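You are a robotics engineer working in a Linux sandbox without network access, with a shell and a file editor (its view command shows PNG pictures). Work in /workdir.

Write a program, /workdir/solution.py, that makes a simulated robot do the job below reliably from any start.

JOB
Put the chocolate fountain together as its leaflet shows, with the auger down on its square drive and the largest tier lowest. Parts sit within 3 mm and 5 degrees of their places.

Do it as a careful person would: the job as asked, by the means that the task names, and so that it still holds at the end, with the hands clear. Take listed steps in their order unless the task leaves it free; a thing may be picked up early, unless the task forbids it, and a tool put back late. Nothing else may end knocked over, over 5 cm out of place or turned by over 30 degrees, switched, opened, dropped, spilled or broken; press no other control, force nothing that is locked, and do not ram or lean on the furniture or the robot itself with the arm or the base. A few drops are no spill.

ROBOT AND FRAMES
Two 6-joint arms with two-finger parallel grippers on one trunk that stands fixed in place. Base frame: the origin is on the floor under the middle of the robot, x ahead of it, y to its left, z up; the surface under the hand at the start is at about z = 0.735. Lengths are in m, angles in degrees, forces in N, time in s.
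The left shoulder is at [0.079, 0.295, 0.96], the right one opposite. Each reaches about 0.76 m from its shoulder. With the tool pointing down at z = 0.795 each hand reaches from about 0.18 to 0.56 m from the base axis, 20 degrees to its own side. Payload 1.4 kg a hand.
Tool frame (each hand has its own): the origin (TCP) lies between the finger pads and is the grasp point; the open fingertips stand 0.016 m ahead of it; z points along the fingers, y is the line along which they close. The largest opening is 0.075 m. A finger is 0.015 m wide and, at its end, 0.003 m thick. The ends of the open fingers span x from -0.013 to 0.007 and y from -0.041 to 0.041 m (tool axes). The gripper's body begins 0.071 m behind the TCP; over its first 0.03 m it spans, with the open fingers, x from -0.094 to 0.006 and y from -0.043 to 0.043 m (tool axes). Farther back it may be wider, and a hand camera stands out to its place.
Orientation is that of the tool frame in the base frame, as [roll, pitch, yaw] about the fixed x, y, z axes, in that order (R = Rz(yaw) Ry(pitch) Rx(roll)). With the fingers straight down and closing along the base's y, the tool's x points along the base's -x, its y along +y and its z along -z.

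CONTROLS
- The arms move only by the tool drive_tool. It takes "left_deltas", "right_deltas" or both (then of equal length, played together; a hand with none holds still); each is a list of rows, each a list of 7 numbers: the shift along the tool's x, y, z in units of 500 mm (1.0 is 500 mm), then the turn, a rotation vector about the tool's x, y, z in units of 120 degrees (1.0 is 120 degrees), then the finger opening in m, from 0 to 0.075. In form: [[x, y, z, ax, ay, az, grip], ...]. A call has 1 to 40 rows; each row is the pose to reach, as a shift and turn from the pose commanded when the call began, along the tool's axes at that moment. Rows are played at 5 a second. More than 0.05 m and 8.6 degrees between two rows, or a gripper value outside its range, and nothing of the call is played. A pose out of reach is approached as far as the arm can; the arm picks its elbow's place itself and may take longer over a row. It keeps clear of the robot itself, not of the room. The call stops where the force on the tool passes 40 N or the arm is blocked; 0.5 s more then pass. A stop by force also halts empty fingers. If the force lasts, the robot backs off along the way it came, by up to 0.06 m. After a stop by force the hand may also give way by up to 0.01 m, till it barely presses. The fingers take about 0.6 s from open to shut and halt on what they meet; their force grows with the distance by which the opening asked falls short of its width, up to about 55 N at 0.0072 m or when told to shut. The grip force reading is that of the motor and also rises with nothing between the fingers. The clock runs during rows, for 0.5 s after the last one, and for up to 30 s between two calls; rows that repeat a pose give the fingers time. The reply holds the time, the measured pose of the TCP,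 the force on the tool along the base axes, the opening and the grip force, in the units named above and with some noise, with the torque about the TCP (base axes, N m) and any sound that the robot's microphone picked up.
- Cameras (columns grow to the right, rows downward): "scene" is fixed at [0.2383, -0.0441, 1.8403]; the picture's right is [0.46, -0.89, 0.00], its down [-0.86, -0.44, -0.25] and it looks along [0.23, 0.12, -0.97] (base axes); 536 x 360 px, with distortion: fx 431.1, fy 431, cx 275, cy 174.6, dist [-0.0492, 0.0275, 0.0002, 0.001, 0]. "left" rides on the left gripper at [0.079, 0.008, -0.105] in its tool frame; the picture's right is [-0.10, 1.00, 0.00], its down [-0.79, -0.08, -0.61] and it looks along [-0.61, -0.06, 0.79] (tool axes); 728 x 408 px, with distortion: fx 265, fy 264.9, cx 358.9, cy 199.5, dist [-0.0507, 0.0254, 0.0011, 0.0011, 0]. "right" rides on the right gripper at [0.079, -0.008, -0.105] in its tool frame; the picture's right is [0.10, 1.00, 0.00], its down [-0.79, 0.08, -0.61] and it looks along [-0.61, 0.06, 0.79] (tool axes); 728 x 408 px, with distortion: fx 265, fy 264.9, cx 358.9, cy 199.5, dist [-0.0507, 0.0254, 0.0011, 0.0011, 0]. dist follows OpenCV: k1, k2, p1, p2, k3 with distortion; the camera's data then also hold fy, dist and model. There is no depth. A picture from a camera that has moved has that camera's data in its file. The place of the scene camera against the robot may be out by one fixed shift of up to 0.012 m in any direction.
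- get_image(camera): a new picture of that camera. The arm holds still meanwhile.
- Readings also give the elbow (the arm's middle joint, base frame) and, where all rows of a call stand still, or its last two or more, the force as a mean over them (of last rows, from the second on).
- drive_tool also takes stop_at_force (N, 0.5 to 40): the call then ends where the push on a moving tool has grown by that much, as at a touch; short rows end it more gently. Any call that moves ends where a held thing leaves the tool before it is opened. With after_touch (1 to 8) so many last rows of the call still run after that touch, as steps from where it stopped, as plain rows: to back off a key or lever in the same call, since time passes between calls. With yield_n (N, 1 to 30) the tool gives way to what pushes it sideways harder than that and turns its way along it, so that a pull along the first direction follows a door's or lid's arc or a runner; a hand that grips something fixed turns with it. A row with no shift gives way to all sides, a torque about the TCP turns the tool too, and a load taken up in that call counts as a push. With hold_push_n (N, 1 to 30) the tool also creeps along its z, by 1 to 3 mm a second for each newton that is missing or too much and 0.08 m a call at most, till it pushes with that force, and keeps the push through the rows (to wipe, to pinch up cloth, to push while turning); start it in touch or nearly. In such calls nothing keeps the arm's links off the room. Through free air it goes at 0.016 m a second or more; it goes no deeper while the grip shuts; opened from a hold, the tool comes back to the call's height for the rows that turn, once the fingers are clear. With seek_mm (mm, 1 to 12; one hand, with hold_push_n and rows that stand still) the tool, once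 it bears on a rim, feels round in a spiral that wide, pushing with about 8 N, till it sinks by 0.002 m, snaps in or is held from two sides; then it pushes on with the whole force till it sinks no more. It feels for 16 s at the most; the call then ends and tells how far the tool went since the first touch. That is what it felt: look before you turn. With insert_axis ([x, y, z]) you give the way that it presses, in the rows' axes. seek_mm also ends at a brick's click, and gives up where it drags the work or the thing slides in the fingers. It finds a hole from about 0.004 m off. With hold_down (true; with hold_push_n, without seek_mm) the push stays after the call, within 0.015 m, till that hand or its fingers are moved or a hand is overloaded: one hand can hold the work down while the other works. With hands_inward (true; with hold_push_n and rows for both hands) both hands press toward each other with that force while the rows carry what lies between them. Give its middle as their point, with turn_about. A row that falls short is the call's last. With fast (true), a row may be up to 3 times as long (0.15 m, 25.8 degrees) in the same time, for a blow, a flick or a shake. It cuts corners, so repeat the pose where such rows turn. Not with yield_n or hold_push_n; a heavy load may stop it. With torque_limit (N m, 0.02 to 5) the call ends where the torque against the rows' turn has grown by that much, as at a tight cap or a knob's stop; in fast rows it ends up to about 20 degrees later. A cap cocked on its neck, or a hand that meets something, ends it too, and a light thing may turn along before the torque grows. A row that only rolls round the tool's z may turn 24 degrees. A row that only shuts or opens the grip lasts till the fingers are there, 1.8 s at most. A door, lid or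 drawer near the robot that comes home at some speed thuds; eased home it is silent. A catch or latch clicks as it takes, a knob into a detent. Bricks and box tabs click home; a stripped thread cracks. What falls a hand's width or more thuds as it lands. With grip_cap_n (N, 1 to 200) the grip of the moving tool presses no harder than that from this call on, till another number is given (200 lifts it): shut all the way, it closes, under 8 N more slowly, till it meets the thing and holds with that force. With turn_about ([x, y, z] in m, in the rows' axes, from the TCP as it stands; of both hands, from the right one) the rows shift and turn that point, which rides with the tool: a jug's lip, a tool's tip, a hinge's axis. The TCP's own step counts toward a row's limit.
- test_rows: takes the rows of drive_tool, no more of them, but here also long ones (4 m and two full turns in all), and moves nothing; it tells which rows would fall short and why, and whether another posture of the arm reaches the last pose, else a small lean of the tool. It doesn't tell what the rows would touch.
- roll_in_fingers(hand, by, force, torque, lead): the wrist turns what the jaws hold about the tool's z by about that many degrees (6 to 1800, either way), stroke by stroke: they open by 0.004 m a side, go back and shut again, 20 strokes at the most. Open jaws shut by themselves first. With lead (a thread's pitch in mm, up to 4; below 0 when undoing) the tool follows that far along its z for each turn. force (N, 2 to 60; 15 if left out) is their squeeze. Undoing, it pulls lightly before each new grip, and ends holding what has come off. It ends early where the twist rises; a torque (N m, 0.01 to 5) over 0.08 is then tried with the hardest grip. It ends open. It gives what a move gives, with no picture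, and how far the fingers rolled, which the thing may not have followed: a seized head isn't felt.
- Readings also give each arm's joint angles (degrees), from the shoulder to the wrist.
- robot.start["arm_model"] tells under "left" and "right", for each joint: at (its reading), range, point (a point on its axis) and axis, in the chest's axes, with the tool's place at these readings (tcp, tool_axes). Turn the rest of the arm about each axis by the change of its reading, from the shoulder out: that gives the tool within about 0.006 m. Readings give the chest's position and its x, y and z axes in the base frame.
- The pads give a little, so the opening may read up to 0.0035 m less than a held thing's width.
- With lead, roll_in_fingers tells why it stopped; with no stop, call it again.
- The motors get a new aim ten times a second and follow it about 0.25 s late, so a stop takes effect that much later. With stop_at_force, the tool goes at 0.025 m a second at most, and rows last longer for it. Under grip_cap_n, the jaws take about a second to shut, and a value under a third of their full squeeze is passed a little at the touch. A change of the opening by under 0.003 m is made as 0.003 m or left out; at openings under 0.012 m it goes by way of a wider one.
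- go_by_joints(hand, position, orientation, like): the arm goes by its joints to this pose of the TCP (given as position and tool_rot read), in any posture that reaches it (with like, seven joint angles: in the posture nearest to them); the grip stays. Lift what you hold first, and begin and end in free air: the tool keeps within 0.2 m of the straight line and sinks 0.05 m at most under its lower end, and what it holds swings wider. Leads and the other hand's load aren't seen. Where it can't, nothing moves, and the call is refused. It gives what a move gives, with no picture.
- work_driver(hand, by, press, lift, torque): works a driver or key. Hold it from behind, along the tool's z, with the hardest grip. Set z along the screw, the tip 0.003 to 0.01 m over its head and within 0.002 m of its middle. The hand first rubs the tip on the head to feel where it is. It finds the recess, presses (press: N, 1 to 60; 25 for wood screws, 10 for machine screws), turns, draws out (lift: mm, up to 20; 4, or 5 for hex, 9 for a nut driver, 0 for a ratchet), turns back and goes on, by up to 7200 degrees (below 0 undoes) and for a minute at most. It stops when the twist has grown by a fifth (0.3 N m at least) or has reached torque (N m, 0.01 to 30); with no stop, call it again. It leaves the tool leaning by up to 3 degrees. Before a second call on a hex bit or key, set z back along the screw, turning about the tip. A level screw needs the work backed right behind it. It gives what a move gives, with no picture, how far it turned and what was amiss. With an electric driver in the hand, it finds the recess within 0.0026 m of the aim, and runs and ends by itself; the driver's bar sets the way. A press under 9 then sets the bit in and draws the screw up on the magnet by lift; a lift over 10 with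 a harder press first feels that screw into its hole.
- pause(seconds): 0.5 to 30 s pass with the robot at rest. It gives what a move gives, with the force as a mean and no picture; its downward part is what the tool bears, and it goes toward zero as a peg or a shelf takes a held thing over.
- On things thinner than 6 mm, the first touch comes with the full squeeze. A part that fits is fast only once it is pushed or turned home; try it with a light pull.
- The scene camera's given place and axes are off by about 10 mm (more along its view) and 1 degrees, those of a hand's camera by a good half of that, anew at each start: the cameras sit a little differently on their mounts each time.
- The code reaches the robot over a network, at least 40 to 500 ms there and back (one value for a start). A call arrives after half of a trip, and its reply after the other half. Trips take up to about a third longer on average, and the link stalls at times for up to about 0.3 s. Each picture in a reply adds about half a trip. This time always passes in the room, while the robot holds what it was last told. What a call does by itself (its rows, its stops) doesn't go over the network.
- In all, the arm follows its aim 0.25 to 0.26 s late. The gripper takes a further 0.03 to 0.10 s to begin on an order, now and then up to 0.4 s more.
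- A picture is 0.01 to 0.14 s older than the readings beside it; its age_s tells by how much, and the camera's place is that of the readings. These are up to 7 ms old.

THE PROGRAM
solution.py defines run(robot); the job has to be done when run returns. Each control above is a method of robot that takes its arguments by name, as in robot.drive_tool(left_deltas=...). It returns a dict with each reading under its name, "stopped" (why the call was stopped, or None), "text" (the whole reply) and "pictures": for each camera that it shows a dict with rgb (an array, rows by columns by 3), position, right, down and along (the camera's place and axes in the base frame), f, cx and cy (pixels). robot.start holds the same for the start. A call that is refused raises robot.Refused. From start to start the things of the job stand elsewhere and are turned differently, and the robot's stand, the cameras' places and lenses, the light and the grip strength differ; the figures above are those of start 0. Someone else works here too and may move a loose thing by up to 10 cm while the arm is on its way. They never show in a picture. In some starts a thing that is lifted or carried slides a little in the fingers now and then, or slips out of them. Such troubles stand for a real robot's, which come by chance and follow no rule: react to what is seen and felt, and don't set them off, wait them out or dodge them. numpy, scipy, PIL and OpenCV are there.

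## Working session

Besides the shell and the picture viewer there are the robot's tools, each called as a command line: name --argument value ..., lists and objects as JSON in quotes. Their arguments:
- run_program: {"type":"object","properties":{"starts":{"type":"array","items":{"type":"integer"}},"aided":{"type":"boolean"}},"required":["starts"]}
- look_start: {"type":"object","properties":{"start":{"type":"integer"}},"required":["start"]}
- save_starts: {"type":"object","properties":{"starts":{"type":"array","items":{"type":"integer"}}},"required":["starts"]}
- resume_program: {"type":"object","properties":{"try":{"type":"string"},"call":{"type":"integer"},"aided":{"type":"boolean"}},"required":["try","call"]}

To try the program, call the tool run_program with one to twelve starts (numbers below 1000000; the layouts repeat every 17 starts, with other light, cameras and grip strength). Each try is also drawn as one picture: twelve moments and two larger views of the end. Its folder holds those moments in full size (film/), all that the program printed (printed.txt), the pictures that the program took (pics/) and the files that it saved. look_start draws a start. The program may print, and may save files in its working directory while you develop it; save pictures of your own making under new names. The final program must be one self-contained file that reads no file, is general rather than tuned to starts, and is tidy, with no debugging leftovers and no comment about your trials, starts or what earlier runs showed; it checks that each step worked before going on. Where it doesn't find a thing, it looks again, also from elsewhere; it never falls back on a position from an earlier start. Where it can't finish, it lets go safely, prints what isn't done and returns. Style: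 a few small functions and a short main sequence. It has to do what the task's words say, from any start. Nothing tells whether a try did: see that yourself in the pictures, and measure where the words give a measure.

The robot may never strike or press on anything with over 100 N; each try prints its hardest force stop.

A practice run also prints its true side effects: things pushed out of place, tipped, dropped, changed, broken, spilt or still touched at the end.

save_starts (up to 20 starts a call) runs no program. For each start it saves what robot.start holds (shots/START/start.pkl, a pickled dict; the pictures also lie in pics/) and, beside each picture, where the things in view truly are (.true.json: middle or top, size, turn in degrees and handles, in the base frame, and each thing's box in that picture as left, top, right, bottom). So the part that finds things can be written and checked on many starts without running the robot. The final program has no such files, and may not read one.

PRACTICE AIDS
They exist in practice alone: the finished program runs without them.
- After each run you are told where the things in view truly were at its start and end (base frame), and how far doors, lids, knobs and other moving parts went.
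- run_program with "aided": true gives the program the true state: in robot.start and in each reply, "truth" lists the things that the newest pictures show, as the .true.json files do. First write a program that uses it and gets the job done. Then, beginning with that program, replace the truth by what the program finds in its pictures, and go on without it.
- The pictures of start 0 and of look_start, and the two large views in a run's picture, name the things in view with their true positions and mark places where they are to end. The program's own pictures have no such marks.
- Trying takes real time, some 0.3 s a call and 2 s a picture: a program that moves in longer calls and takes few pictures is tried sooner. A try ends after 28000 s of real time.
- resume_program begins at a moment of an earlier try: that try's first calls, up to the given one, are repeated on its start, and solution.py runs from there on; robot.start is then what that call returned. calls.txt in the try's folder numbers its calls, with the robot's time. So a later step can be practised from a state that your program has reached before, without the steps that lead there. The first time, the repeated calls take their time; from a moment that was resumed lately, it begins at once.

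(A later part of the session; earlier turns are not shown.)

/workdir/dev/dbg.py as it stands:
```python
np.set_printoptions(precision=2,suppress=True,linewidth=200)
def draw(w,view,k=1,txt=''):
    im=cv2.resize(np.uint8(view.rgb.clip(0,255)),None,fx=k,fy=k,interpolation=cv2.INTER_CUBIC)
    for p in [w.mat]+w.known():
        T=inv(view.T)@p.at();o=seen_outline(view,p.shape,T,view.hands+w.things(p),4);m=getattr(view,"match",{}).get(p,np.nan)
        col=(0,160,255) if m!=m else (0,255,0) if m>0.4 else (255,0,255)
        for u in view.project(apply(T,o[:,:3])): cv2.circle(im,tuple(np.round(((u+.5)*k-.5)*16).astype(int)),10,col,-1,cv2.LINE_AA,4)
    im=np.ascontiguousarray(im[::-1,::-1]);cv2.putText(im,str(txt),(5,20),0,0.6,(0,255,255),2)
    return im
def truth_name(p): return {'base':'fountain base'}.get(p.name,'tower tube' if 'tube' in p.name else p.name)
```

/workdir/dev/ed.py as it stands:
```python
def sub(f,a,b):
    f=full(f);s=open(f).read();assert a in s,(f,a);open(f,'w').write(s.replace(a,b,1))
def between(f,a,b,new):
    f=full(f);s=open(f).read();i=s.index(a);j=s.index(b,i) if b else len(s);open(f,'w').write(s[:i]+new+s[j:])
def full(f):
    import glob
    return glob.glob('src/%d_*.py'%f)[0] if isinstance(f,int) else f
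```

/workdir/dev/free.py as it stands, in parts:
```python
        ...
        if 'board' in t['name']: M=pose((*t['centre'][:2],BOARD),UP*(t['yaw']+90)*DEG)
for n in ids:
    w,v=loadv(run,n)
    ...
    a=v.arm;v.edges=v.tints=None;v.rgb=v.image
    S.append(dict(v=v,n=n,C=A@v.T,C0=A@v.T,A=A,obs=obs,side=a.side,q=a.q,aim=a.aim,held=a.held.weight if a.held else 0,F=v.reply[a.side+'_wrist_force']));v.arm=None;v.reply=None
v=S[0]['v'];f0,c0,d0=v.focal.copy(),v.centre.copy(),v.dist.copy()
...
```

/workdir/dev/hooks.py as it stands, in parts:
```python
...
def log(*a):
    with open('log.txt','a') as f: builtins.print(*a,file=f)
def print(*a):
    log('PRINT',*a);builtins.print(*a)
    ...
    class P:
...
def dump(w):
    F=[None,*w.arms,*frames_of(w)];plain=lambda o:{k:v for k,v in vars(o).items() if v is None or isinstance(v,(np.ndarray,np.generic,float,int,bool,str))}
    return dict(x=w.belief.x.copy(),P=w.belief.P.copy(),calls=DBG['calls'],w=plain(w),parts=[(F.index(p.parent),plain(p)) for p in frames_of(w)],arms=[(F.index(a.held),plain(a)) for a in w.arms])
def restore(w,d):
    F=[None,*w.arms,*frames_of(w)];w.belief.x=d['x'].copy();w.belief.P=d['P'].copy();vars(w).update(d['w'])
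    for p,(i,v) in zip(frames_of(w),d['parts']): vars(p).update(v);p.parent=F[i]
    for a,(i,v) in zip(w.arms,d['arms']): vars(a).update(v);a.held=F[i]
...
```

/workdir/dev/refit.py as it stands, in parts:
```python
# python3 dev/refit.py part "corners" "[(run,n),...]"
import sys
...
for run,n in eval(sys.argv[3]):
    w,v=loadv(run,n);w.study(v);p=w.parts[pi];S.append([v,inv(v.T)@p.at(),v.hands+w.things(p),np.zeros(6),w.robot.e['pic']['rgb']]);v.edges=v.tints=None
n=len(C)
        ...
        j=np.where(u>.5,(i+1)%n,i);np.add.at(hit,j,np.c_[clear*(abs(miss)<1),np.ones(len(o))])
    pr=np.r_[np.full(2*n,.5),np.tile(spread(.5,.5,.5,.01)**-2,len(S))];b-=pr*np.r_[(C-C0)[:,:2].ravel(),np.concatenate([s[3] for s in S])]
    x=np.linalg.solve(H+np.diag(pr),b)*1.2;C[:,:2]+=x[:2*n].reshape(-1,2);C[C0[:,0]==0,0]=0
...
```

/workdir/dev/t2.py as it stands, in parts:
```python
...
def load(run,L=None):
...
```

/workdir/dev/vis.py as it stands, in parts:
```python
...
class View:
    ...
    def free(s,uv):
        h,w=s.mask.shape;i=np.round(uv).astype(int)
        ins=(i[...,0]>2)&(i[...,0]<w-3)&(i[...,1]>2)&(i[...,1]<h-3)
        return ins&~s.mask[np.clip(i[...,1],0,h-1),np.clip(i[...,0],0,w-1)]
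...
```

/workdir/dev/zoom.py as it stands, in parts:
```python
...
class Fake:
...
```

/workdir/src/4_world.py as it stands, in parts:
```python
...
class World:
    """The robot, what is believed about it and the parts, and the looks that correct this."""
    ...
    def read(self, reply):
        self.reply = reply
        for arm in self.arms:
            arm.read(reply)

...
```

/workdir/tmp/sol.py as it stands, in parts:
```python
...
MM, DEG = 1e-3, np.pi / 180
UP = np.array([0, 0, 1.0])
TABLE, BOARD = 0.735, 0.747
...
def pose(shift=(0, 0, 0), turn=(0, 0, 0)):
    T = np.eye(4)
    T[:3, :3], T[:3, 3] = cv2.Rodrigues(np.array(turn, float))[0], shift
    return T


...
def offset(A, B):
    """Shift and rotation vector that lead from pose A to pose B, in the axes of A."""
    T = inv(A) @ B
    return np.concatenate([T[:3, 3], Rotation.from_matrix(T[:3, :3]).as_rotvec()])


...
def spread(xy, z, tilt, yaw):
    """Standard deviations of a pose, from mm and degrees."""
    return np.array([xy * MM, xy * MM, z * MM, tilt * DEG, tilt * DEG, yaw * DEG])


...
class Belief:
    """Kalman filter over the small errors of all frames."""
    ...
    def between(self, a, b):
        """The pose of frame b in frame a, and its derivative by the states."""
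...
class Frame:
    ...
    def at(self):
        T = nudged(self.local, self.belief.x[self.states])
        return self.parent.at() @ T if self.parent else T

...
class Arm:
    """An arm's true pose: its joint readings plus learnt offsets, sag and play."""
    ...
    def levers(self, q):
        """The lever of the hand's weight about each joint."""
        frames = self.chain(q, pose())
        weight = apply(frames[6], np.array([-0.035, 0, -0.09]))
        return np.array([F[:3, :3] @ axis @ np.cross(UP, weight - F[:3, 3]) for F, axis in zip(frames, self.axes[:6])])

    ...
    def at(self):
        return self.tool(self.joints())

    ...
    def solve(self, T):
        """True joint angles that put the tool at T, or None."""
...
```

```bash
cd /workdir && export OMP_NUM_THREADS=1 OPENBLAS_NUM_THREADS=1
(python3 dev/free.py 012_start23 "range(0,125)" 0.01 > tmp/f1.txt 2>&1 &  python3 dev/free.py 012_start33 "range(0,125)" 0.01 > tmp/f2.txt 2>&1; wait); cat tmp/f1.txt tmp/f2.txt | grep rms
(python3 dev/free.py 012_start20 "range(0,125)" 0.01 > tmp/f1.txt 2>&1 &  python3 dev/free.py 012_start26 "range(0,125)" 0.01 > tmp/f2.txt 2>&1; wait); cat tmp/f1.txt tmp/f2.txt | grep rms
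cat > dev/reg.py <<'E'
import sys,pickle
exec(''.join(open(f'src/{n}.py').read() for n in('1_geom','2_belief'))+open('dev/dbg.py').read())
def data(run,side):
    S=[s for s in pickle.load(open('tmp/free_%s.pkl'%run,'rb')) if s['side']==side and np.ndim(s['info'])]
    B=Belief();a=Arm(B,side);P0=B.P.copy();P0[a.play,a.play]=1e-14
    for it in range(4):
        A=inv(P0);b=-A@B.x
        for s in S:
            a.q=s['q'];a.lever=a.levers(a.q);T,H=B.between(a.root,a.camera)
            class Room: at=staticmethod(pose);depends=staticmethod(set)
            T,H=B.between(Room,a.camera);s['H']=H;s['r']=offset(T,s['C']);s['R']=inv(s['info']+np.diag(spread(30,30,6,6)**-2.));s['Hq']=H[:,a.play];s['lever']=a.lever;s['T']=T
            W=inv(s['R']+s['Hq']@s['Hq'].T*(0.25*DEG)**2);A=A+H.T@W@H;b=b+H.T@W@s['r']
        B.x+=np.linalg.solve(A,b)*(it<3)
    return S,B,a,P0
if __name__=='__main__':
    S,B,a,P0=data(sys.argv[1],sys.argv[2]);print('off',B.x[a.offsets]/DEG,'sag',B.x[a.sag]/DEG,'root',B.x[a.root.states]/spread(1,1,1,1),'cam',B.x[a.camera.states]/spread(1,1,1,1))
    p=inv(a.camera.local)[:3,3];K=np.c_[np.eye(3),np.cross(np.eye(3),p).T]
    for s in S:
        L=s['T'][:3,:3]@K
        print(s['n'],(s['q']/DEG).round().astype(int),'tcp res',(L@s['r']/MM).round(1),'sd',(np.sqrt(np.diag(L@s['R']@L.T))/MM).round(1),'aim-q',((s['aim']-s['q'])/DEG).round(1),s['held'] or '','%.2f'%min(s['m'].values()))
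E
python3 dev/reg.py 012_start23 right | sed 's/  */ /g; s/\[ /[/g'
```

```text
012_start23 rms 0.28 share 0.796
012_start33 rms 0.276 share 0.813
012_start20 rms 0.261 share 0.853
012_start26 rms 0.275 share 0.817Traceback (most recent call last):
  File "/workdir/dev/reg.py", line 16, in <module>
    S,B,a,P0=data(sys.argv[1],sys.argv[2]);print('off',B.x[a.offsets]/DEG,'sag',B.x[a.sag]/DEG,'root',B.x[a.root.states]/spread(1,1,1,1),'cam',B.x[a.camera.states]/spread(1,1,1,1))
             ~~~~^^^^^^^^^^^^^^^^^^^^^^^^^
  File "/workdir/dev/reg.py", line 7, in data
    A=inv(P0);b=-A@B.x
    ainv = _umath_linalg.inv(a, signature=signature)
    raise LinAlgError("Singular matrix")
numpy.linalg.LinAlgError: Singular matrix
```

```bash
cd /workdir && export OMP_NUM_THREADS=1 OPENBLAS_NUM_THREADS=1; sed -i 's/P0=B.P.copy();P0\[a.play,a.play\]=1e-14/P0=B.P+1e-14*np.eye(len(B.x))/' dev/reg.py
python3 dev/reg.py 012_start23 right | sed 's/  */ /g; s/\[ /[/g'
```

```text
off [0.03 0.19 0.12 1.49 0.78 -1.94] sag [0. 0.72 -2.51 1.92 4.06 0.23] root [4.07 2.16 -5.74 0.03 -0.51 0.03] cam [-3.32 0.91 0.56 -1.04 -0.05 -0.04]
5 [-16 4 95 80 90 -90] tcp res [0.1 -0.4 0.2] sd [1. 1. 1.2] aim-q [-16.5 -7.3 -8.5 -1.5 -11.3 62.1] 0.80
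6 [24 15 82 65 82 -25] tcp res [-0.6 0.2 0.5] sd [0.7 0.5 0.7] aim-q [-55.8 -18. 4.5 13.5 -3.2 -3.4] 0.79
7 [0 22 72 78 90 0] tcp res [-0.8 1.1 0.2] sd [0.5 0.5 0.5] aim-q [-32.2 -25.3 14.8 0.9 -11.4 -27.6] 0.62
8 [2 5 95 80 90 62] tcp res [-1.1 -0.1 0.1] sd [0.7 0.9 0.7] aim-q [-34.3 -8.1 -8.1 -1.8 -11.5 -90.2] 0.72
9 [17 -1 99 82 90 18] tcp res [-0.4 0. -0.1] sd [0.6 0.6 0.7] aim-q [-49.4 -2.3 -12.1 -3.5 -11.5 -45.5] 0.77
18 [-12 0 97 83 96 -82] tcp res [0. -1.4 0.4] sd [1.1 1.3 1.4] aim-q [-0.1 -0.4 0.7 -0.2 0.3 -0.8] 0.84
19 [29 20 77 81 80 -27] tcp res [-0.5 0.3 0.5] sd [0.6 0.5 0.7] aim-q [0.1 -0.5 0.5 -0.3 -0. 0.1] 0.76
20 [10 24 65 73 102 17] tcp res [-0.4 1.9 0.5] sd [1.3 2.1 0.9] aim-q [-0.3 0.1 -0.8 0.2 0.2 0. ] 0.81
21 [-7 8 96 84 90 31] tcp res [0.1 0.2 -0.9] sd [0.5 0.8 0.7] aim-q [-0.7 -0.9 1.1 -0.1 -0.4 -0.2] 0.63
22 [27 -7 107 82 85 15] tcp res [-0.6 -0.9 -1.3] sd [0.9 0.8 0.9] aim-q [0.3 -1. 1.2 -0.8 0.1 -0.1] 0.72
28 [40 -19 140 14 85 0] tcp res [-0.2 -0.5 -0.5] sd [0.5 0.6 0.6] aim-q [0.5 -1. 1. -0.8 0.5 0.2] 0.61
30 [40 -19 140 14 85 0] tcp res [-0.5 -0.8 -1.4] sd [0.5 0.5 0.6] aim-q [0.5 -1. 1. -0.8 0.5 0.3] 0.75
33 [40 -19 140 14 85 0] tcp res [-0.1 -0.3 -0.4] sd [0.4 0.4 0.4] aim-q [0.5 -1. 1. -0.8 0.5 0.3] 0.65
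39 [41 -20 140 15 86 0] tcp res [-0.2 -0.4 -0.4] sd [0.5 0.6 0.6] aim-q [0.1 -0.6 1. -1.1 0.3 -0.1] 0.69
41 [41 -20 140 15 86 0] tcp res [-0.4 -0.9 -1.5] sd [0.5 0.5 0.7] aim-q [0.1 -0.6 1. -1.1 0.3 -0.1] 0.62
44 [41 -20 140 15 86 0] tcp res [-0. -0.7 -0.7] sd [0.4 0.4 0.4] aim-q [0.1 -0.6 1. -1.1 0.3 -0.1] 0.57
50 [66 -6 126 26 122 44] tcp res [0.6 -0.8 -0.2] sd [0.3 0.4 0.3] aim-q [0.4 0.4 0.6 -0.7 0.2 0.4] 0.71
52 [66 -6 126 26 122 44] tcp res [0.6 -1. -0.3] sd [0.3 0.4 0.3] aim-q [0.4 0.4 0.6 -0.7 0.2 0.4] 0.70
55 [66 -6 126 26 122 44] tcp res [0.7 -1.1 -0.3] sd [0.3 0.3 0.3] aim-q [0.4 0.4 0.6 -0.7 0.2 0.4] 0.64
62 [27 -17 119 38 66 -22] tcp res [-0.1 -0.4 -0.3] sd [0.5 0.5 0.8] aim-q [-0.2 -0.9 1.7 -1.6 -0.4 -0.2] 0.86
64 [27 -17 119 38 66 -22] tcp res [0.2 -0.9 -0.1] sd [0.5 0.5 0.8] aim-q [-0.2 -0.9 1.7 -1.6 -0.4 -0.2] 0.84
66 [27 -17 119 38 66 -22] tcp res [-0.1 0.1 -0.2] sd [0.5 0.5 0.8] aim-q [-0.2 -0.9 1.7 -1.6 -0.4 -0.2] 0.83
69 [27 -17 119 38 66 -22] tcp res [-0.1 0.2 -0.2] sd [0.5 0.5 0.8] aim-q [-0.2 -0.9 1.7 -1.6 -0.4 -0.2] 0.84
70 [60 41 97 -21 98 7] tcp res [0.6 0.5 -0.7] sd [0.3 0.4 0.2] aim-q [0.2 -0.2 1.1 -0.9 0.1 -0.1] 0.92
71 [60 47 100 -30 98 7] tcp res [0.3 -1. -1.3] sd [0.1 0.1 0.1] aim-q [0.1 0.2 0.3 -0.6 -0. -0.2] 0.13
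72 [60 49 100 -32 98 7] tcp res [0.4 -0.9 -1.1] sd [0.1 0.1 0.1] aim-q [-0. 0.2 0.3 -0.5 0. -0.2] 0.3 0.10
73 [60 41 99 -23 98 7] tcp res [-0.7 -0.7 -1.4] sd [0.2 0.2 0.1] aim-q [0.1 -0.7 -0.4 0.1 0.2 -0.1] 0.3 0.08
76 [38 9 133 -24 77 0] tcp res [0.7 0.9 -0.8] sd [0.6 0.7 0.3] aim-q [-0.1 0.1 -0. -0.7 -0.4 -0.2] 0.3 0.31
78 [38 14 137 -36 78 0] tcp res [0.2 -1.5 -0.4] sd [0.3 0.3 0.2] aim-q [0.5 0.7 0.2 -0.1 -0.7 0.2] 0.3 0.26
80 [38 15 140 -42 78 -1] tcp res [0.1 -0.7 -1. ] sd [0.4 0.3 0.2] aim-q [0.3 0.7 0. 0.1 -0.7 0.1] 0.3 0.15
82 [38 17 143 -50 77 -1] tcp res [-1. -0.7 -0.2] sd [0.3 0.4 0.1] aim-q [0.2 0.8 0. 0.5 -0.3 -0.2] 0.3 0.34
84 [38 18 143 -51 78 -1] tcp res [-1. -2.4 0.4] sd [0.3 0.5 0.1] aim-q [0.2 0.2 0. -0.2 -0.5 0.1] 0.3 0.39
86 [38 18 143 -50 78 -1] tcp res [0.2 0.4 0.3] sd [0.3 0.3 0.1] aim-q [0.1 0.2 0. -0.4 -0.5 0.1] 0.38
87 [36 -5 156 -40 75 -2] tcp res [-0.2 2. 0.8] sd [0.3 0.2 0.2] aim-q [-0.4 -0.7 -0.1 1.1 -0.4 -0.3] 0.83
89 [-19 30 114 -11 50 -29] tcp res [1.4 3.4 1. ] sd [0.5 0.2 0.2] aim-q [-0.1 0.9 -1.3 0.5 -0.6 -0.3] 0.76
90 [-19 38 115 -19 50 -30] tcp res [-2.4 -3.9 1.9] sd [0.6 0.4 0.2] aim-q [-0.1 0.3 -0. -0.6 -0.2 -0. ] 0.00
91 [-19 41 115 -22 50 -30] tcp res [0.2 -2.3 0.3] sd [0.5 1.3 0.6] aim-q [-0. -0.1 -0. -0.2 -0.3 0.1] 0.7 0.04
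92 [-19 32 113 -10 50 -30] tcp res [2.1 2.4 0.7] sd [0.8 0.2 0.3] aim-q [0.1 -0.9 -0.3 -0.8 -0.2 0.1] 0.7 0.70
93 [46 2 107 17 102 12] tcp res [0.6 -0.5 -1.1] sd [6. 10.1 1.9] aim-q [0.2 -0.4 0.6 -1.3 0.6 -0.3] 0.7 1.00
95 [46 11 128 -15 101 13] tcp res [-0.3 0.7 0.2] sd [0.2 0.1 0.1] aim-q [-0. -0.2 0.1 -1.5 0.1 -0.3] 0.7 0.82
97 [46 12 130 -20 102 12] tcp res [0.1 0.3 0.5] sd [0.1 0.1 0.1] aim-q [-0.1 0.6 0.2 -0.7 -0.2 -0.4] 0.7 0.69
99 [47 13 134 -28 103 11] tcp res [-0.5 1.1 1.1] sd [0.1 0.1 0.1] aim-q [-0. 0.7 0.1 -0.9 -0.2 -0. ] 0.7 0.71
101 [47 13 136 -32 104 11] tcp res [-1. 1.7 1.1] sd [0.1 0.1 0.1] aim-q [-0. 0.8 0.2 -0.7 -0.2 -0. ] 0.7 0.79
103 [47 14 136 -33 104 11] tcp res [-0.3 1.7 1.5] sd [0.1 0.1 0.1] aim-q [-0.2 1.1 0.1 -0.7 -0.4 -0.2] 0.7 0.84
105 [47 15 139 -38 104 11] tcp res [-0.6 0.9 1. ] sd [0.2 0.3 0.1] aim-q [-0.2 -0.2 -0.2 -0.8 -0.1 -0.5] 0.7 0.44
107 [47 16 139 -39 104 11] tcp res [-0.1 1.2 0.6] sd [0.2 0.2 0.1] aim-q [0.1 0.3 -0.3 -1.1 0.1 -0.2] 0.7 0.34
109 [47 16 139 -40 104 11] tcp res [0.3 1.5 1.3] sd [0.1 0.1 0.1] aim-q [0.1 0.2 -0.3 -0.5 0.1 -0.2] 0.49
110 [47 4 131 -19 104 10] tcp res [-0.7 1.3 -0.5] sd [0.5 0.4 0.2] aim-q [0.1 -0.4 -0.5 0.5 0.1 0.1] 0.78
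117 [41 -22 134 23 86 0] tcp res [0. -0.3 -0.1] sd [0.4 0.5 0.4] aim-q [0.2 -0.1 0.4 -0.8 0.2 -0.1] 0.71
119 [41 -22 134 23 86 0] tcp res [0.7 -0.6 0.2] sd [0.4 0.5 0.4] aim-q [0.1 -0.1 0.4 -0.9 0.2 -0.1] 0.71
121 [41 -22 134 23 86 0] tcp res [0.7 -0.5 0.1] sd [0.4 0.5 0.4] aim-q [0.1 -0.1 0.4 -0.9 0.2 -0.1] 0.74
123 [41 -22 134 23 86 0] tcp res [0.7 -0.5 0.2] sd [0.4 0.5 0.4] aim-q [0.1 -0.1 0.4 -0.9 0.2 -0.1] 0.73
```

```bash
cd /workdir && export OMP_NUM_THREADS=1 OPENBLAS_NUM_THREADS=1; cat > tmp/r2.py <<'E'
exec(open('dev/reg.py').read().split("if __name__")[0])
from scipy.optimize import minimize
ALL={}
for run in ['012_start20','012_start23','012_start26','012_start33']:
  for side in('left','right'):
    S,B,a,P0=data(run,side);S=[s for s in S if min(s['m'].values())>0.55]
    H=np.vstack([s['H'] for s in S]);r=np.concatenate([s['r'] for s in S])+H@B.x
    def cov(p): return H@P0@H.T+block_diag(*[s['R']*np.exp(2*p[6])+(s['Hq']*np.exp(2*p[:6])*DEG**2)@s['Hq'].T for s in S])
    def nll(p):
        L=np.linalg.cholesky(cov(p));return np.log(np.diag(L)).sum()+.5*(np.linalg.solve(L,r)**2).sum()
    p=minimize(nll,np.log([.2]*6+[1]),method='L-BFGS-B',bounds=[(-4,1)]*7,options=dict(eps=1e-3,maxiter=25)).x
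    al=np.linalg.solve(cov(p),r);x=P0@H.T@al
    print(run,side,len(S),'play',np.exp(p),'off',x[a.offsets]/DEG,'sag',x[a.sag]/DEG,'cam',x[a.camera.states]/spread(1,1,1,1))
    for i,s in enumerate(S):
        res=r[6*i:6*i+6]-s['H']@x;W=inv(s['R']*np.exp(2*p[6]));A=inv(s['Hq'].T@W@s['Hq']+np.diag((np.maximum(np.exp(p[:6]),.1)*2*DEG)**-2));s['dq']=A@s['Hq'].T@W@res/DEG;s['sd']=np.sqrt(np.diag(A))/DEG
    ALL[run,side]=S
pickle.dump(ALL,open('tmp/all.pkl','wb'))
E
time python3 tmp/r2.py | sed 's/  */ /g; s/\[ /[/g'; head -c 600 runs/012_start23/calls.txt
```

```text
012_start20 left 59 play [0.09 0.06 0.04 0.05 0.03 0.03 0.72] off [-0.19 -0.21 -0.19 2.15 -0.54 4.86] sag [0. 2.13 -0.27 4.26 9.41 -1.41] cam [3.5 -3.69 -8.5 0.03 0.34 0.17]
012_start20 right 55 play [0.11 0.05 0.03 0.04 0.12 0.06 0.51] off [-0.17 -0.84 0.07 6.58 -0.92 2.3 ] sag [0. 1.76 -0.45 4.73 6.68 -2.02] cam [-5.19 -1.28 -7.93 0.45 -0.29 -0.14]
012_start23 left 63 play [0.11 0.05 0.02 0.06 0.03 0.04 0.92] off [-0.19 0.21 0.21 1.07 -1.82 -1.07] sag [-0. 1.32 0.52 2.57 7.48 4.04] cam [-4.71 2.74 -7.23 0.42 -0.42 -0.27]
012_start23 right 38 play [0.11 0.03 0.03 0.05 0.06 0.03 0.89] off [0.13 -0.03 -0.22 1.45 0.96 -1.73] sag [-0. 1.28 -0.73 3.09 5.85 0.69] cam [-3.58 -0. 1.97 -0.9 -0.01 0. ]
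012_start26 left 48 play [0.11 0.05 0.06 0.03 0.02 0.02 0.53] off [-0. -0.51 0.55 3.05 -0.5 1.16] sag [0. 2.63 0.49 4.28 4.96 2.5 ] cam [-0.51 7.12 6.76 0.12 0.28 0.21]
012_start26 right 45 play [0.1 0.05 0.04 0.03 0.04 0.05 0.49] off [-0.11 -0.1 0.14 -0.49 -0.96 1.6 ] sag [-0. 1.44 -0.29 4.08 9.37 -0.5 ] cam [-5.26 -1.6 -1.99 -0.73 -0.39 -0.23]
012_start33 left 39 play [0.09 0.05 0.05 0.1 0.04 0.05 0.22] off [-0.17 0.46 0.36 2.83 -1.28 1.48] sag [0. 0.71 1.56 2.4 8.46 1.99] cam [-4.88 -1.8 6.24 -0.94 0.26 0.23]
012_start33 right 49 play [0.13 0.05 0.08 0.03 0.02 0.02 0.75] off [-0.39 0.25 -0.13 -1.13 -1.99 -0.59] sag [-0. 1.74 0.39 2.46 6.52 -1.66] cam [-2.42 -4.11 -1.27 -0.64 0.3 0.25]
1 2.6 s drive_tool
2 5.9 s drive_tool
3 6.0 s get_image
4 9.0 s drive_tool
5 9.1 s get_image
6 11.7 s drive_tool
7 11.8 s get_image
8 14.8 s drive_tool
9 14.9 s get_image
10 17.8 s drive_tool
11 17.9 s get_image
12 20.4 s drive_tool
13 23.7 s drive_tool
14 23.8 s get_image
15 26.8 s drive_tool
16 26.9 s get_image
17 29.5 s drive_tool
18 29.6 s get_image
19 32.6 s drive_tool
20 32.7 s get_image
21 35.5 s drive_tool
22 35.6 s get_image
23 53.1 s drive_tool
24 56.1 s drive_tool
25 56.2 s get_image
26 58.9 s drive_tool
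27 59.0 s get_image
28 61.7 s drive_tool
29 63.9 s drive_tool
30 66.1 s drive_t
real	0m36.917s
user	0m35.624s
sys	0m0.807s
```

```bash
cd /workdir && export OMP_NUM_THREADS=1 OPENBLAS_NUM_THREADS=1; cat > tmp/r3.py <<'E'
exec(open('dev/zoom.py').read().split("if __name__")[0])
run=sys.argv[1];F={s['n']:s for s in pickle.load(open('tmp/free_%s.pkl'%run,'rb'))}
for n in eval(sys.argv[2]):
    e=pickle.load(open('runs/%s/v%03d.pkl'%(run,n),'rb'));e2=pickle.load(open('runs/%s/v%03d.pkl'%(run,n+1),'rb'));w=World(Fake(e));restore(w,e2['state'])
    for t in e['truth']:
        if 'board' in t['name']: M=pose((*t['centre'][:2],BOARD))
    A=M@inv(w.mat.at());T,H=w.belief.between(w.base,w.basin);T2,H2=w.belief.between(w.mat,w.base)
    print(n,e['side'][0],*[((A@p.at())[:3,3]/MM).round(1) for p in w.parts[:4]],'sd',np.sqrt(np.diag(H@w.belief.P@H.T))[:3]/MM,np.sqrt(np.diag(H2@w.belief.P@H2.T))[:3]/MM,'tilt',w.base.at()[:2,2]/DEG)
E
python3 tmp/r3.py 012_start23 "[9,10,22]+list(range(26,36))+list(range(54,80))" | sed 's/  */ /g; s/\[ /[/g'
```

```text
9 r [405.8 12.6 747.8] [534.5 250.7 747. ] [565.4 100.4 746.7] [390. 212.3 746.9] sd [4.25 2.3 1.18] [0.19 0.27 0.2 ] tilt [0.29 0.04]
10 l [405.8 12.5 747.8] [534.6 250.5 747. ] [565.3 100.2 746.7] [390. 212.3 746.8] sd [4.25 2.3 1.18] [0.19 0.27 0.2 ] tilt [0.29 0.04]
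22 r [405.8 12.3 747.8] [524.6 251. 747. ] [565.1 100. 746.6] [390. 212.2 746.8] sd [4.25 2.12 0.78] [0.11 0.17 0.14] tilt [0.26 -0.19]
26 l [405.8 12.3 747.8] [403.4 12. 843. ] [565. 99.9 746.6] [390. 212.1 746.8] sd [1.1 1.26 0.89] [0.11 0.17 0.14] tilt [0.25 -0.19]
27 l [405.8 12.2 747.7] [403.1 10.1 836.8] [565. 99.9 746.6] [390. 212.1 746.8] sd [0.32 0.25 0.34] [0.11 0.16 0.14] tilt [0.28 -0.18]
28 r [405.8 12.2 747.8] [406.5 11.3 797.7] [565. 99.9 746.6] [390. 212.1 746.8] sd [1.15 1.51 0.95] [0.11 0.16 0.13] tilt [0.31 -0.15]
29 l [405.7 12.2 747.8] [406.7 12.3 798.2] [564.4 101. 746.6] [390. 212.1 746.8] sd [0.27 0.23 0.27] [0.1 0.16 0.13] tilt [0.34 -0.15]
30 r [405.7 12.2 747.8] [406.1 12.1 797.8] [565.5 100.8 746.5] [390. 212.1 746.8] sd [1.76 1.76 1.51] [0.09 0.15 0.13] tilt [0.39 -0.09]
31 l [405.7 12.2 747.9] [406.7 12.4 797.1] [565.4 100.8 746.5] [390. 212.1 746.8] sd [0.24 0.2 0.25] [0.09 0.15 0.12] tilt [0.4 -0.09]
32 l [405.7 12.2 747.9] [406.7 12.4 797.2] [565.4 100.8 746.5] [390. 212.1 746.8] sd [0.22 0.19 0.22] [0.09 0.15 0.12] tilt [0.4 -0.09]
33 r [405.7 12.2 747.9] [405.3 9.8 797.1] [565.6 100.7 746.5] [390.1 212.1 746.8] sd [0.34 0.74 0.32] [0.09 0.15 0.12] tilt [0.44 -0.05]
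34 l [405.7 12.2 747.9] [406.5 11.2 796.7] [565.7 100.6 746.4] [390.1 212.1 746.8] sd [0.23 0.33 0.21] [0.09 0.15 0.12] tilt [0.47 -0. ]
35 l [405.7 12.2 747.9] [407. 11.8 796.9] [565.7 100.6 746.4] [390. 212.1 746.8] sd [1.55 1.58 1.4 ] [0.08 0.15 0.12] tilt [0.48 -0.01]
54 l [405.6 13.5 748. ] [406.6 13.3 797.2] [565.5 100.2 746.4] [390.1 212.1 746.8] sd [0.26 0.22 0.28] [0.15 0.27 0.22] tilt [0.59 0.11]
55 r [405.6 13.5 748.1] [406.3 13.6 798.1] [565.5 100.2 746.4] [390.1 212.1 746.8] sd [0.5 0.5 0.3] [0.14 0.25 0.21] tilt [0.73 0.14]
56 l [405.7 13.4 748. ] [406.3 13. 797.8] [565.5 100.2 746.4] [390.1 212.1 746.8] sd [0.28 0.25 0.24] [0.14 0.24 0.19] tilt [0.74 0.03]
57 l [405.7 13.4 748. ] [406.3 13. 797.8] [565.5 100.1 746.5] [390.1 212.1 746.8] sd [0.28 0.25 0.24] [0.14 0.24 0.19] tilt [0.75 0.03]
58 l [405.7 13.4 748. ] [406.3 13. 797.8] [565.5 100.1 746.5] [390.1 212.1 746.8] sd [0.27 0.2 0.23] [0.14 0.23 0.18] tilt [0.71 -0.02]
59 l [405.7 13.4 748.1] [406.3 13. 797.9] [563.1 101. 799.6] [390.1 212.1 746.8] sd [0.27 0.2 0.23] [0.14 0.23 0.18] tilt [0.67 -0.05]
60 l [405.7 13.4 748.1] [406.3 13. 797.9] [405.7 12.9 846.6] [390.1 212.1 746.8] sd [0.3 0.25 0.23] [0.14 0.23 0.18] tilt [0.67 -0.05]
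61 l [405.7 13.4 748.1] [406.3 13. 797.9] [403.9 14.3 846.7] [390.1 212.1 746.8] sd [0.3 0.24 0.23] [0.14 0.23 0.18] tilt [0.68 -0.05]
62 r [405.7 13.4 748. ] [406.4 12.8 797.8] [411.6 10.6 824.4] [390.1 212.1 746.8] sd [0.33 0.28 0.23] [0.14 0.23 0.18] tilt [0.68 -0.04]
63 l [405.7 13.4 748. ] [406.4 12.8 797.8] [410. 7.1 825.6] [390.1 212.1 746.8] sd [0.33 0.28 0.23] [0.14 0.23 0.18] tilt [0.68 -0.05]
64 r [405.7 13.4 748. ] [406.4 12.7 797.7] [407.3 12.3 810.3] [390.1 212.1 746.8] sd [0.35 0.3 0.23] [0.14 0.23 0.18] tilt [0.69 -0.04]
65 l [405.7 13.4 748. ] [406.4 12.6 797.7] [406.9 11.2 810.5] [390.1 212.1 746.8] sd [0.32 0.28 0.23] [0.14 0.23 0.18] tilt [0.69 -0.04]
66 r [405.7 13.4 748. ] [406.3 12.5 797.7] [406.4 13.3 810. ] [390.1 212.1 746.8] sd [0.3 0.26 0.22] [0.14 0.23 0.18] tilt [0.7 -0.05]
67 l [405.7 13.3 748. ] [406.3 12.5 797.7] [405.9 12.5 809.4] [390.1 212.1 746.8] sd [0.29 0.26 0.22] [0.14 0.23 0.18] tilt [0.7 -0.05]
68 l [405.7 13.3 748. ] [406.3 12.4 797.7] [405.8 12.4 809.4] [390.1 212.1 746.8] sd [0.29 0.26 0.22] [0.14 0.23 0.18] tilt [0.7 -0.05]
69 r [405.7 13.3 748. ] [406.2 12.4 797.6] [406.5 13.3 810. ] [390.1 212.1 746.8] sd [0.28 0.24 0.21] [0.14 0.23 0.18] tilt [0.7 -0.04]
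70 r [405.7 13.3 748. ] [406.2 12.4 797.7] [406.5 13.2 810. ] [388.9 209.4 746.4] sd [0.28 0.24 0.21] [0.14 0.22 0.18] tilt [0.71 -0.04]
71 r [405.7 13.3 748.1] [406.3 12.3 797.7] [406.5 13.2 810.1] [389.9 209.6 746.7] sd [0.28 0.24 0.21] [0.14 0.22 0.17] tilt [0.73 -0.04]
72 r [405.7 13.2 748.1] [406.3 12.3 797.7] [406.5 13.2 810.1] [390.2 206.9 799.7] sd [0.28 0.24 0.21] [0.14 0.22 0.17] tilt [0.73 -0.05]
73 r [405.7 13.2 748.1] [406.3 12.3 797.7] [406.5 13.2 810.1] [408.5 12.9 994.4] sd [0.32 0.28 0.22] [0.14 0.22 0.17] tilt [0.74 -0.04]
74 r [405.7 13.2 748.1] [406.3 12.3 797.7] [406.5 13.2 810.1] [408.4 12.9 994.4] sd [0.32 0.28 0.22] [0.14 0.22 0.17] tilt [0.74 -0.04]
75 l [405.7 13.2 748.1] [406.2 12.4 797.6] [406. 12.8 810. ] [404.9 11.7 851.2] sd [0.3 0.3 0.21] [0.13 0.22 0.17] tilt [0.65 -0.09]
76 r [405.7 13.2 748.1] [406.2 12.4 797.6] [406. 12.7 810. ] [404.4 13.7 852.6] sd [0.3 0.3 0.21] [0.13 0.22 0.17] tilt [0.65 -0.09]
77 l [405.7 13.1 748.1] [406.1 12.5 797.6] [405.9 12.7 810.1] [409.9 13.3 825.5] sd [0.31 0.31 0.21] [0.13 0.21 0.17] tilt [0.67 -0.05]
78 r [405.7 13.1 748.1] [406.1 12.5 797.6] [405.9 12.7 810.1] [406.6 12.8 825.6] sd [0.31 0.31 0.21] [0.13 0.21 0.17] tilt [0.67 -0.05]
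79 l [405.7 13. 748.1] [406.1 12.5 797.6] [405.9 12.7 810.1] [409. 13.8 823. ] sd [0.31 0.32 0.21] [0.13 0.21 0.17] tilt [0.67 -0.04]
```

```bash
cd /workdir && export OMP_NUM_THREADS=1 OPENBLAS_NUM_THREADS=1; python3 - <<'E'
exec(open('dev/ed.py').read())
sub('dev/reg.py',"if s['side']==side and np.ndim(s['info'])]","if s['side']==side and np.ndim(s['info']) and min(s['m'].values())>least]")
sub('dev/reg.py',"def data(run,side):","def data(run,side,least=0.55):")
sub('dev/reg.py',"s['Hq']@s['Hq'].T*(0.25*DEG)**2","(s['Hq']*(np.array([.11,.05,.05,.05,.05,.05])*DEG)**2)@s['Hq'].T")
sub('dev/free.py',"for n in ids:","MODEL={}\nif len(sys.argv)>4:\n    exec('def data'+open('dev/reg.py').read().split('def data')[1].split('if __name__')[0]);MODEL={s:data(run,s)[2] for s in('left','right')}\nfor n in ids:")
sub('dev/free.py',"    S.append(","    if MODEL: m=MODEL[a.side];m.q=a.q;m.lever=a.lever;v.T=inv(A)@m.camera.at()\n    S.append(")
E
(python3 dev/free.py 012_start23 "range(0,125)" 0.01 m > tmp/f1.txt 2>&1 &  python3 dev/free.py 012_start33 "range(0,125)" 0.01 m > tmp/f2.txt 2>&1; wait); cat tmp/f1.txt tmp/f2.txt | grep -v '^sd\|^\['
(python3 dev/free.py 012_start20 "range(0,125)" 0.01 m > tmp/f1.txt 2>&1 &  python3 dev/free.py 012_start26 "range(0,125)" 0.01 m > tmp/f2.txt 2>&1; wait); cat tmp/f1.txt tmp/f2.txt | grep rms
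python3 - <<'E'
import pickle
for run in ['012_start20','012_start23','012_start26','012_start33']:
    S=pickle.load(open('/workdir/tmp/free_%s.pkl'%run,'rb'))
    print(run,[(s['n'],k,float(m)) for s in S for k,m in s['m'].items() if m<0.45])
    print('base',[(s['n'],float(s['m']['tain base'])) for s in S if 'tain base' in s['m']][:30])
E
```

```text
012_start23 rms 0.278 share 0.814
012_start33 rms 0.275 share 0.813
012_start20 rms 0.261 share 0.856
012_start26 rms 0.275 share 0.817
012_start20 [(43, 'mat', 0.0), (45, 'mat', 0.0)]
base [(1, 0.8700000047683716), (2, 0.8799999952316284), (4, 0.8999999761581421), (6, 0.9100000262260437), (7, 0.8100000023841858), (9, 0.8999999761581421), (14, 0.9399999976158142), (15, 0.7200000286102295), (16, 0.9599999785423279), (17, 0.6100000143051147), (18, 0.9599999785423279), (20, 0.5600000023841858), (23, 0.8600000143051147), (24, 0.6600000262260437), (35, 0.6800000071525574), (36, 0.8399999737739563), (37, 0.9200000166893005), (38, 0.8600000143051147), (40, 0.6899999976158142), (42, 0.75), (43, 0.8199999928474426), (44, 0.75), (47, 0.75), (48, 0.7200000286102295), (49, 0.7400000095367432), (50, 0.8100000023841858), (51, 0.800000011920929), (53, 0.8100000023841858), (55, 0.7799999713897705), (57, 0.8100000023841858)]
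012_start23 [(67, 'mat', 0.08), (73, 'basin', 0.3700000047683716), (91, 'mat', 0.13)]
base [(1, 0.949999988079071), (2, 0.9300000071525574), (3, 0.8799999952316284), (4, 0.8899999856948853), (6, 1.0), (7, 0.8199999928474426), (9, 0.9300000071525574), (14, 0.9200000166893005), (15, 0.8100000023841858), (16, 0.9100000262260437), (17, 0.8700000047683716), (19, 0.9900000095367432), (21, 0.6700000166893005), (22, 0.8700000047683716), (26, 0.7400000095367432), (27, 0.6200000047683716), (28, 0.7099999785423279), (29, 0.8899999856948853), (30, 0.6600000262260437), (31, 0.8399999737739563), (32, 0.8799999952316284), (33, 0.6399999856948853), (35, 0.9300000071525574), (36, 0.8600000143051147), (37, 0.699999988079071), (38, 0.7300000190734863), (39, 0.7400000095367432), (40, 0.8799999952316284), (41, 0.5799999833106995), (42, 0.8500000238418579)]
012_start26 [(26, 'basin', 0.25), (32, 'basin', 0.3499999940395355), (34, 'basin', 0.3100000023841858), (81, 'mat', 0.35), (81, 'tain base', 0.33000001311302185), (82, 'basin', 0.4399999976158142), (91, 'mat', 0.37)]
base [(1, 0.8899999856948853), (2, 0.6200000047683716), (4, 0.7900000214576721), (5, 0.7699999809265137), (6, 0.9399999976158142), (7, 0.9399999976158142), (8, 0.8399999737739563), (9, 0.9800000190734863), (14, 0.49000000953674316), (15, 0.5600000023841858), (16, 0.7699999809265137), (17, 0.5199999809265137), (20, 0.5299999713897705), (80, 0.550000011920929), (81, 0.33000001311302185), (92, 0.6600000262260437), (93, 0.6399999856948853), (94, 0.7099999785423279), (95, 0.6600000262260437), (97, 0.5), (99, 0.550000011920929), (101, 0.6800000071525574), (103, 0.6800000071525574), (106, 0.6800000071525574), (120, 0.4699999988079071), (121, 0.6299999952316284), (122, 0.6800000071525574), (123, 0.6800000071525574)]
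012_start33 [(14, 'mat', 0.0), (16, 'mat', 0.0), (18, 'mat', 0.0), (19, 'mat', 0.35), (38, 'mat', 0.0), (39, 'mat', 0.15), (57, 'mat', 0.42), (60, 'mat', 0.1), (64, 'mat', 0.04), (65, 'mat', 0.16), (66, 'mat', 0.11), (67, 'mat', 0.08), (69, 'mat', 0.42), (100, 'mat', 0.23), (100, 'tain base', 0.4300000071525574), (101, 'mat', 0.08)]
base [(1, 0.6399999856948853), (5, 0.8600000143051147), (6, 0.9900000095367432), (7, 0.9399999976158142), (8, 0.9800000190734863), (9, 0.9300000071525574), (13, 0.75), (14, 0.7599999904632568), (15, 0.6899999976158142), (16, 0.8600000143051147), (17, 0.5400000214576721), (18, 0.8899999856948853), (20, 0.5299999713897705), (37, 0.800000011920929), (38, 0.7900000214576721), (39, 0.8199999928474426), (40, 0.8100000023841858), (42, 0.699999988079071), (44, 0.8299999833106995), (46, 0.8299999833106995), (48, 0.7799999713897705), (50, 0.8299999833106995), (52, 0.8199999928474426), (54, 0.8199999928474426), (56, 0.7599999904632568), (58, 0.8600000143051147), (60, 0.8899999856948853), (62, 0.8500000238418579), (64, 0.8999999761581421), (65, 0.7799999713897705)]
```

```bash
cd /workdir && export OMP_NUM_THREADS=1 OPENBLAS_NUM_THREADS=1; cat > dev/refit2.py <<'E'
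# python3 dev/refit2.py part "corners" "[(run,n),...]" ; poses from the batch arm model and the truth
src=open('dev/refit.py').read()
src=src.replace("S.append([v,inv(v.T)@p.at(),","""m=MODEL(run,v.arm.side);m.q=v.arm.q;m.lever=v.arm.lever;c=min((t['centre'] for t in v.truth if t['name']==truth_name(p)),key=lambda c:norm(c-p.at()[:3,3]));S.append([v,inv(m.camera.at())@pose(c-UP*(.04 if pi==0 else p.shape.height/2)),""")
src=src.replace("pi=int(","exec('def data'+open('dev/reg.py').read().split('def data')[1].split('if __name__')[0]);import functools;MODEL=functools.cache(lambda r,s:data(r,s)[2])\npi=int(").replace("spread(.5,.5,.5,.01)","spread(.7,.3,.1,.01)")
exec(src)
E
python3 dev/refit2.py 0 "[(0, 0, 0), (69, 0, 0), (71.6, 7.5, 0), (65.8, 47.2, 0), (63, 50, 0), (12.4, 50, 1), (12.4, 58.2, 0),(10.4, 62, 0), (0, 62, 0)]" "[('012_start26',14),('012_start26',81),('012_start33',37),('012_start23',41),('012_start33',17),('012_start23',27),('012_start20',17),('012_start20',20),('012_start26',97),('012_start33',100),('012_start23',28),('012_start23',2),('012_start23',7),('012_start26',2),('012_start33',1),('012_start33',13),('012_start20',35),('012_start20',7)]"
```

```text
[0.25 0.57 0.66 1.   0.77 0.62 0.88 0.89 0.68 0.77 0.97 0.95 0.82 0.14 0.87 0.14 0.64 0.97]
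[0. 0. 0.] 0.00 of 0
[67.3  1.   0. ] 0.79 of 295
[71.6  7.7  0. ] 0.80 of 428
[65.6 47.   0. ] 0.68 of 240
[63. 50.  0.] 0.82 of 116
[12.3 50.1  1. ] 0.98 of 46
[12.2 58.2  0. ] 1.00 of 9
[10.3 61.9  0. ] 0.78 of 25
[ 0. 62.  0.] 0.00 of 0
```

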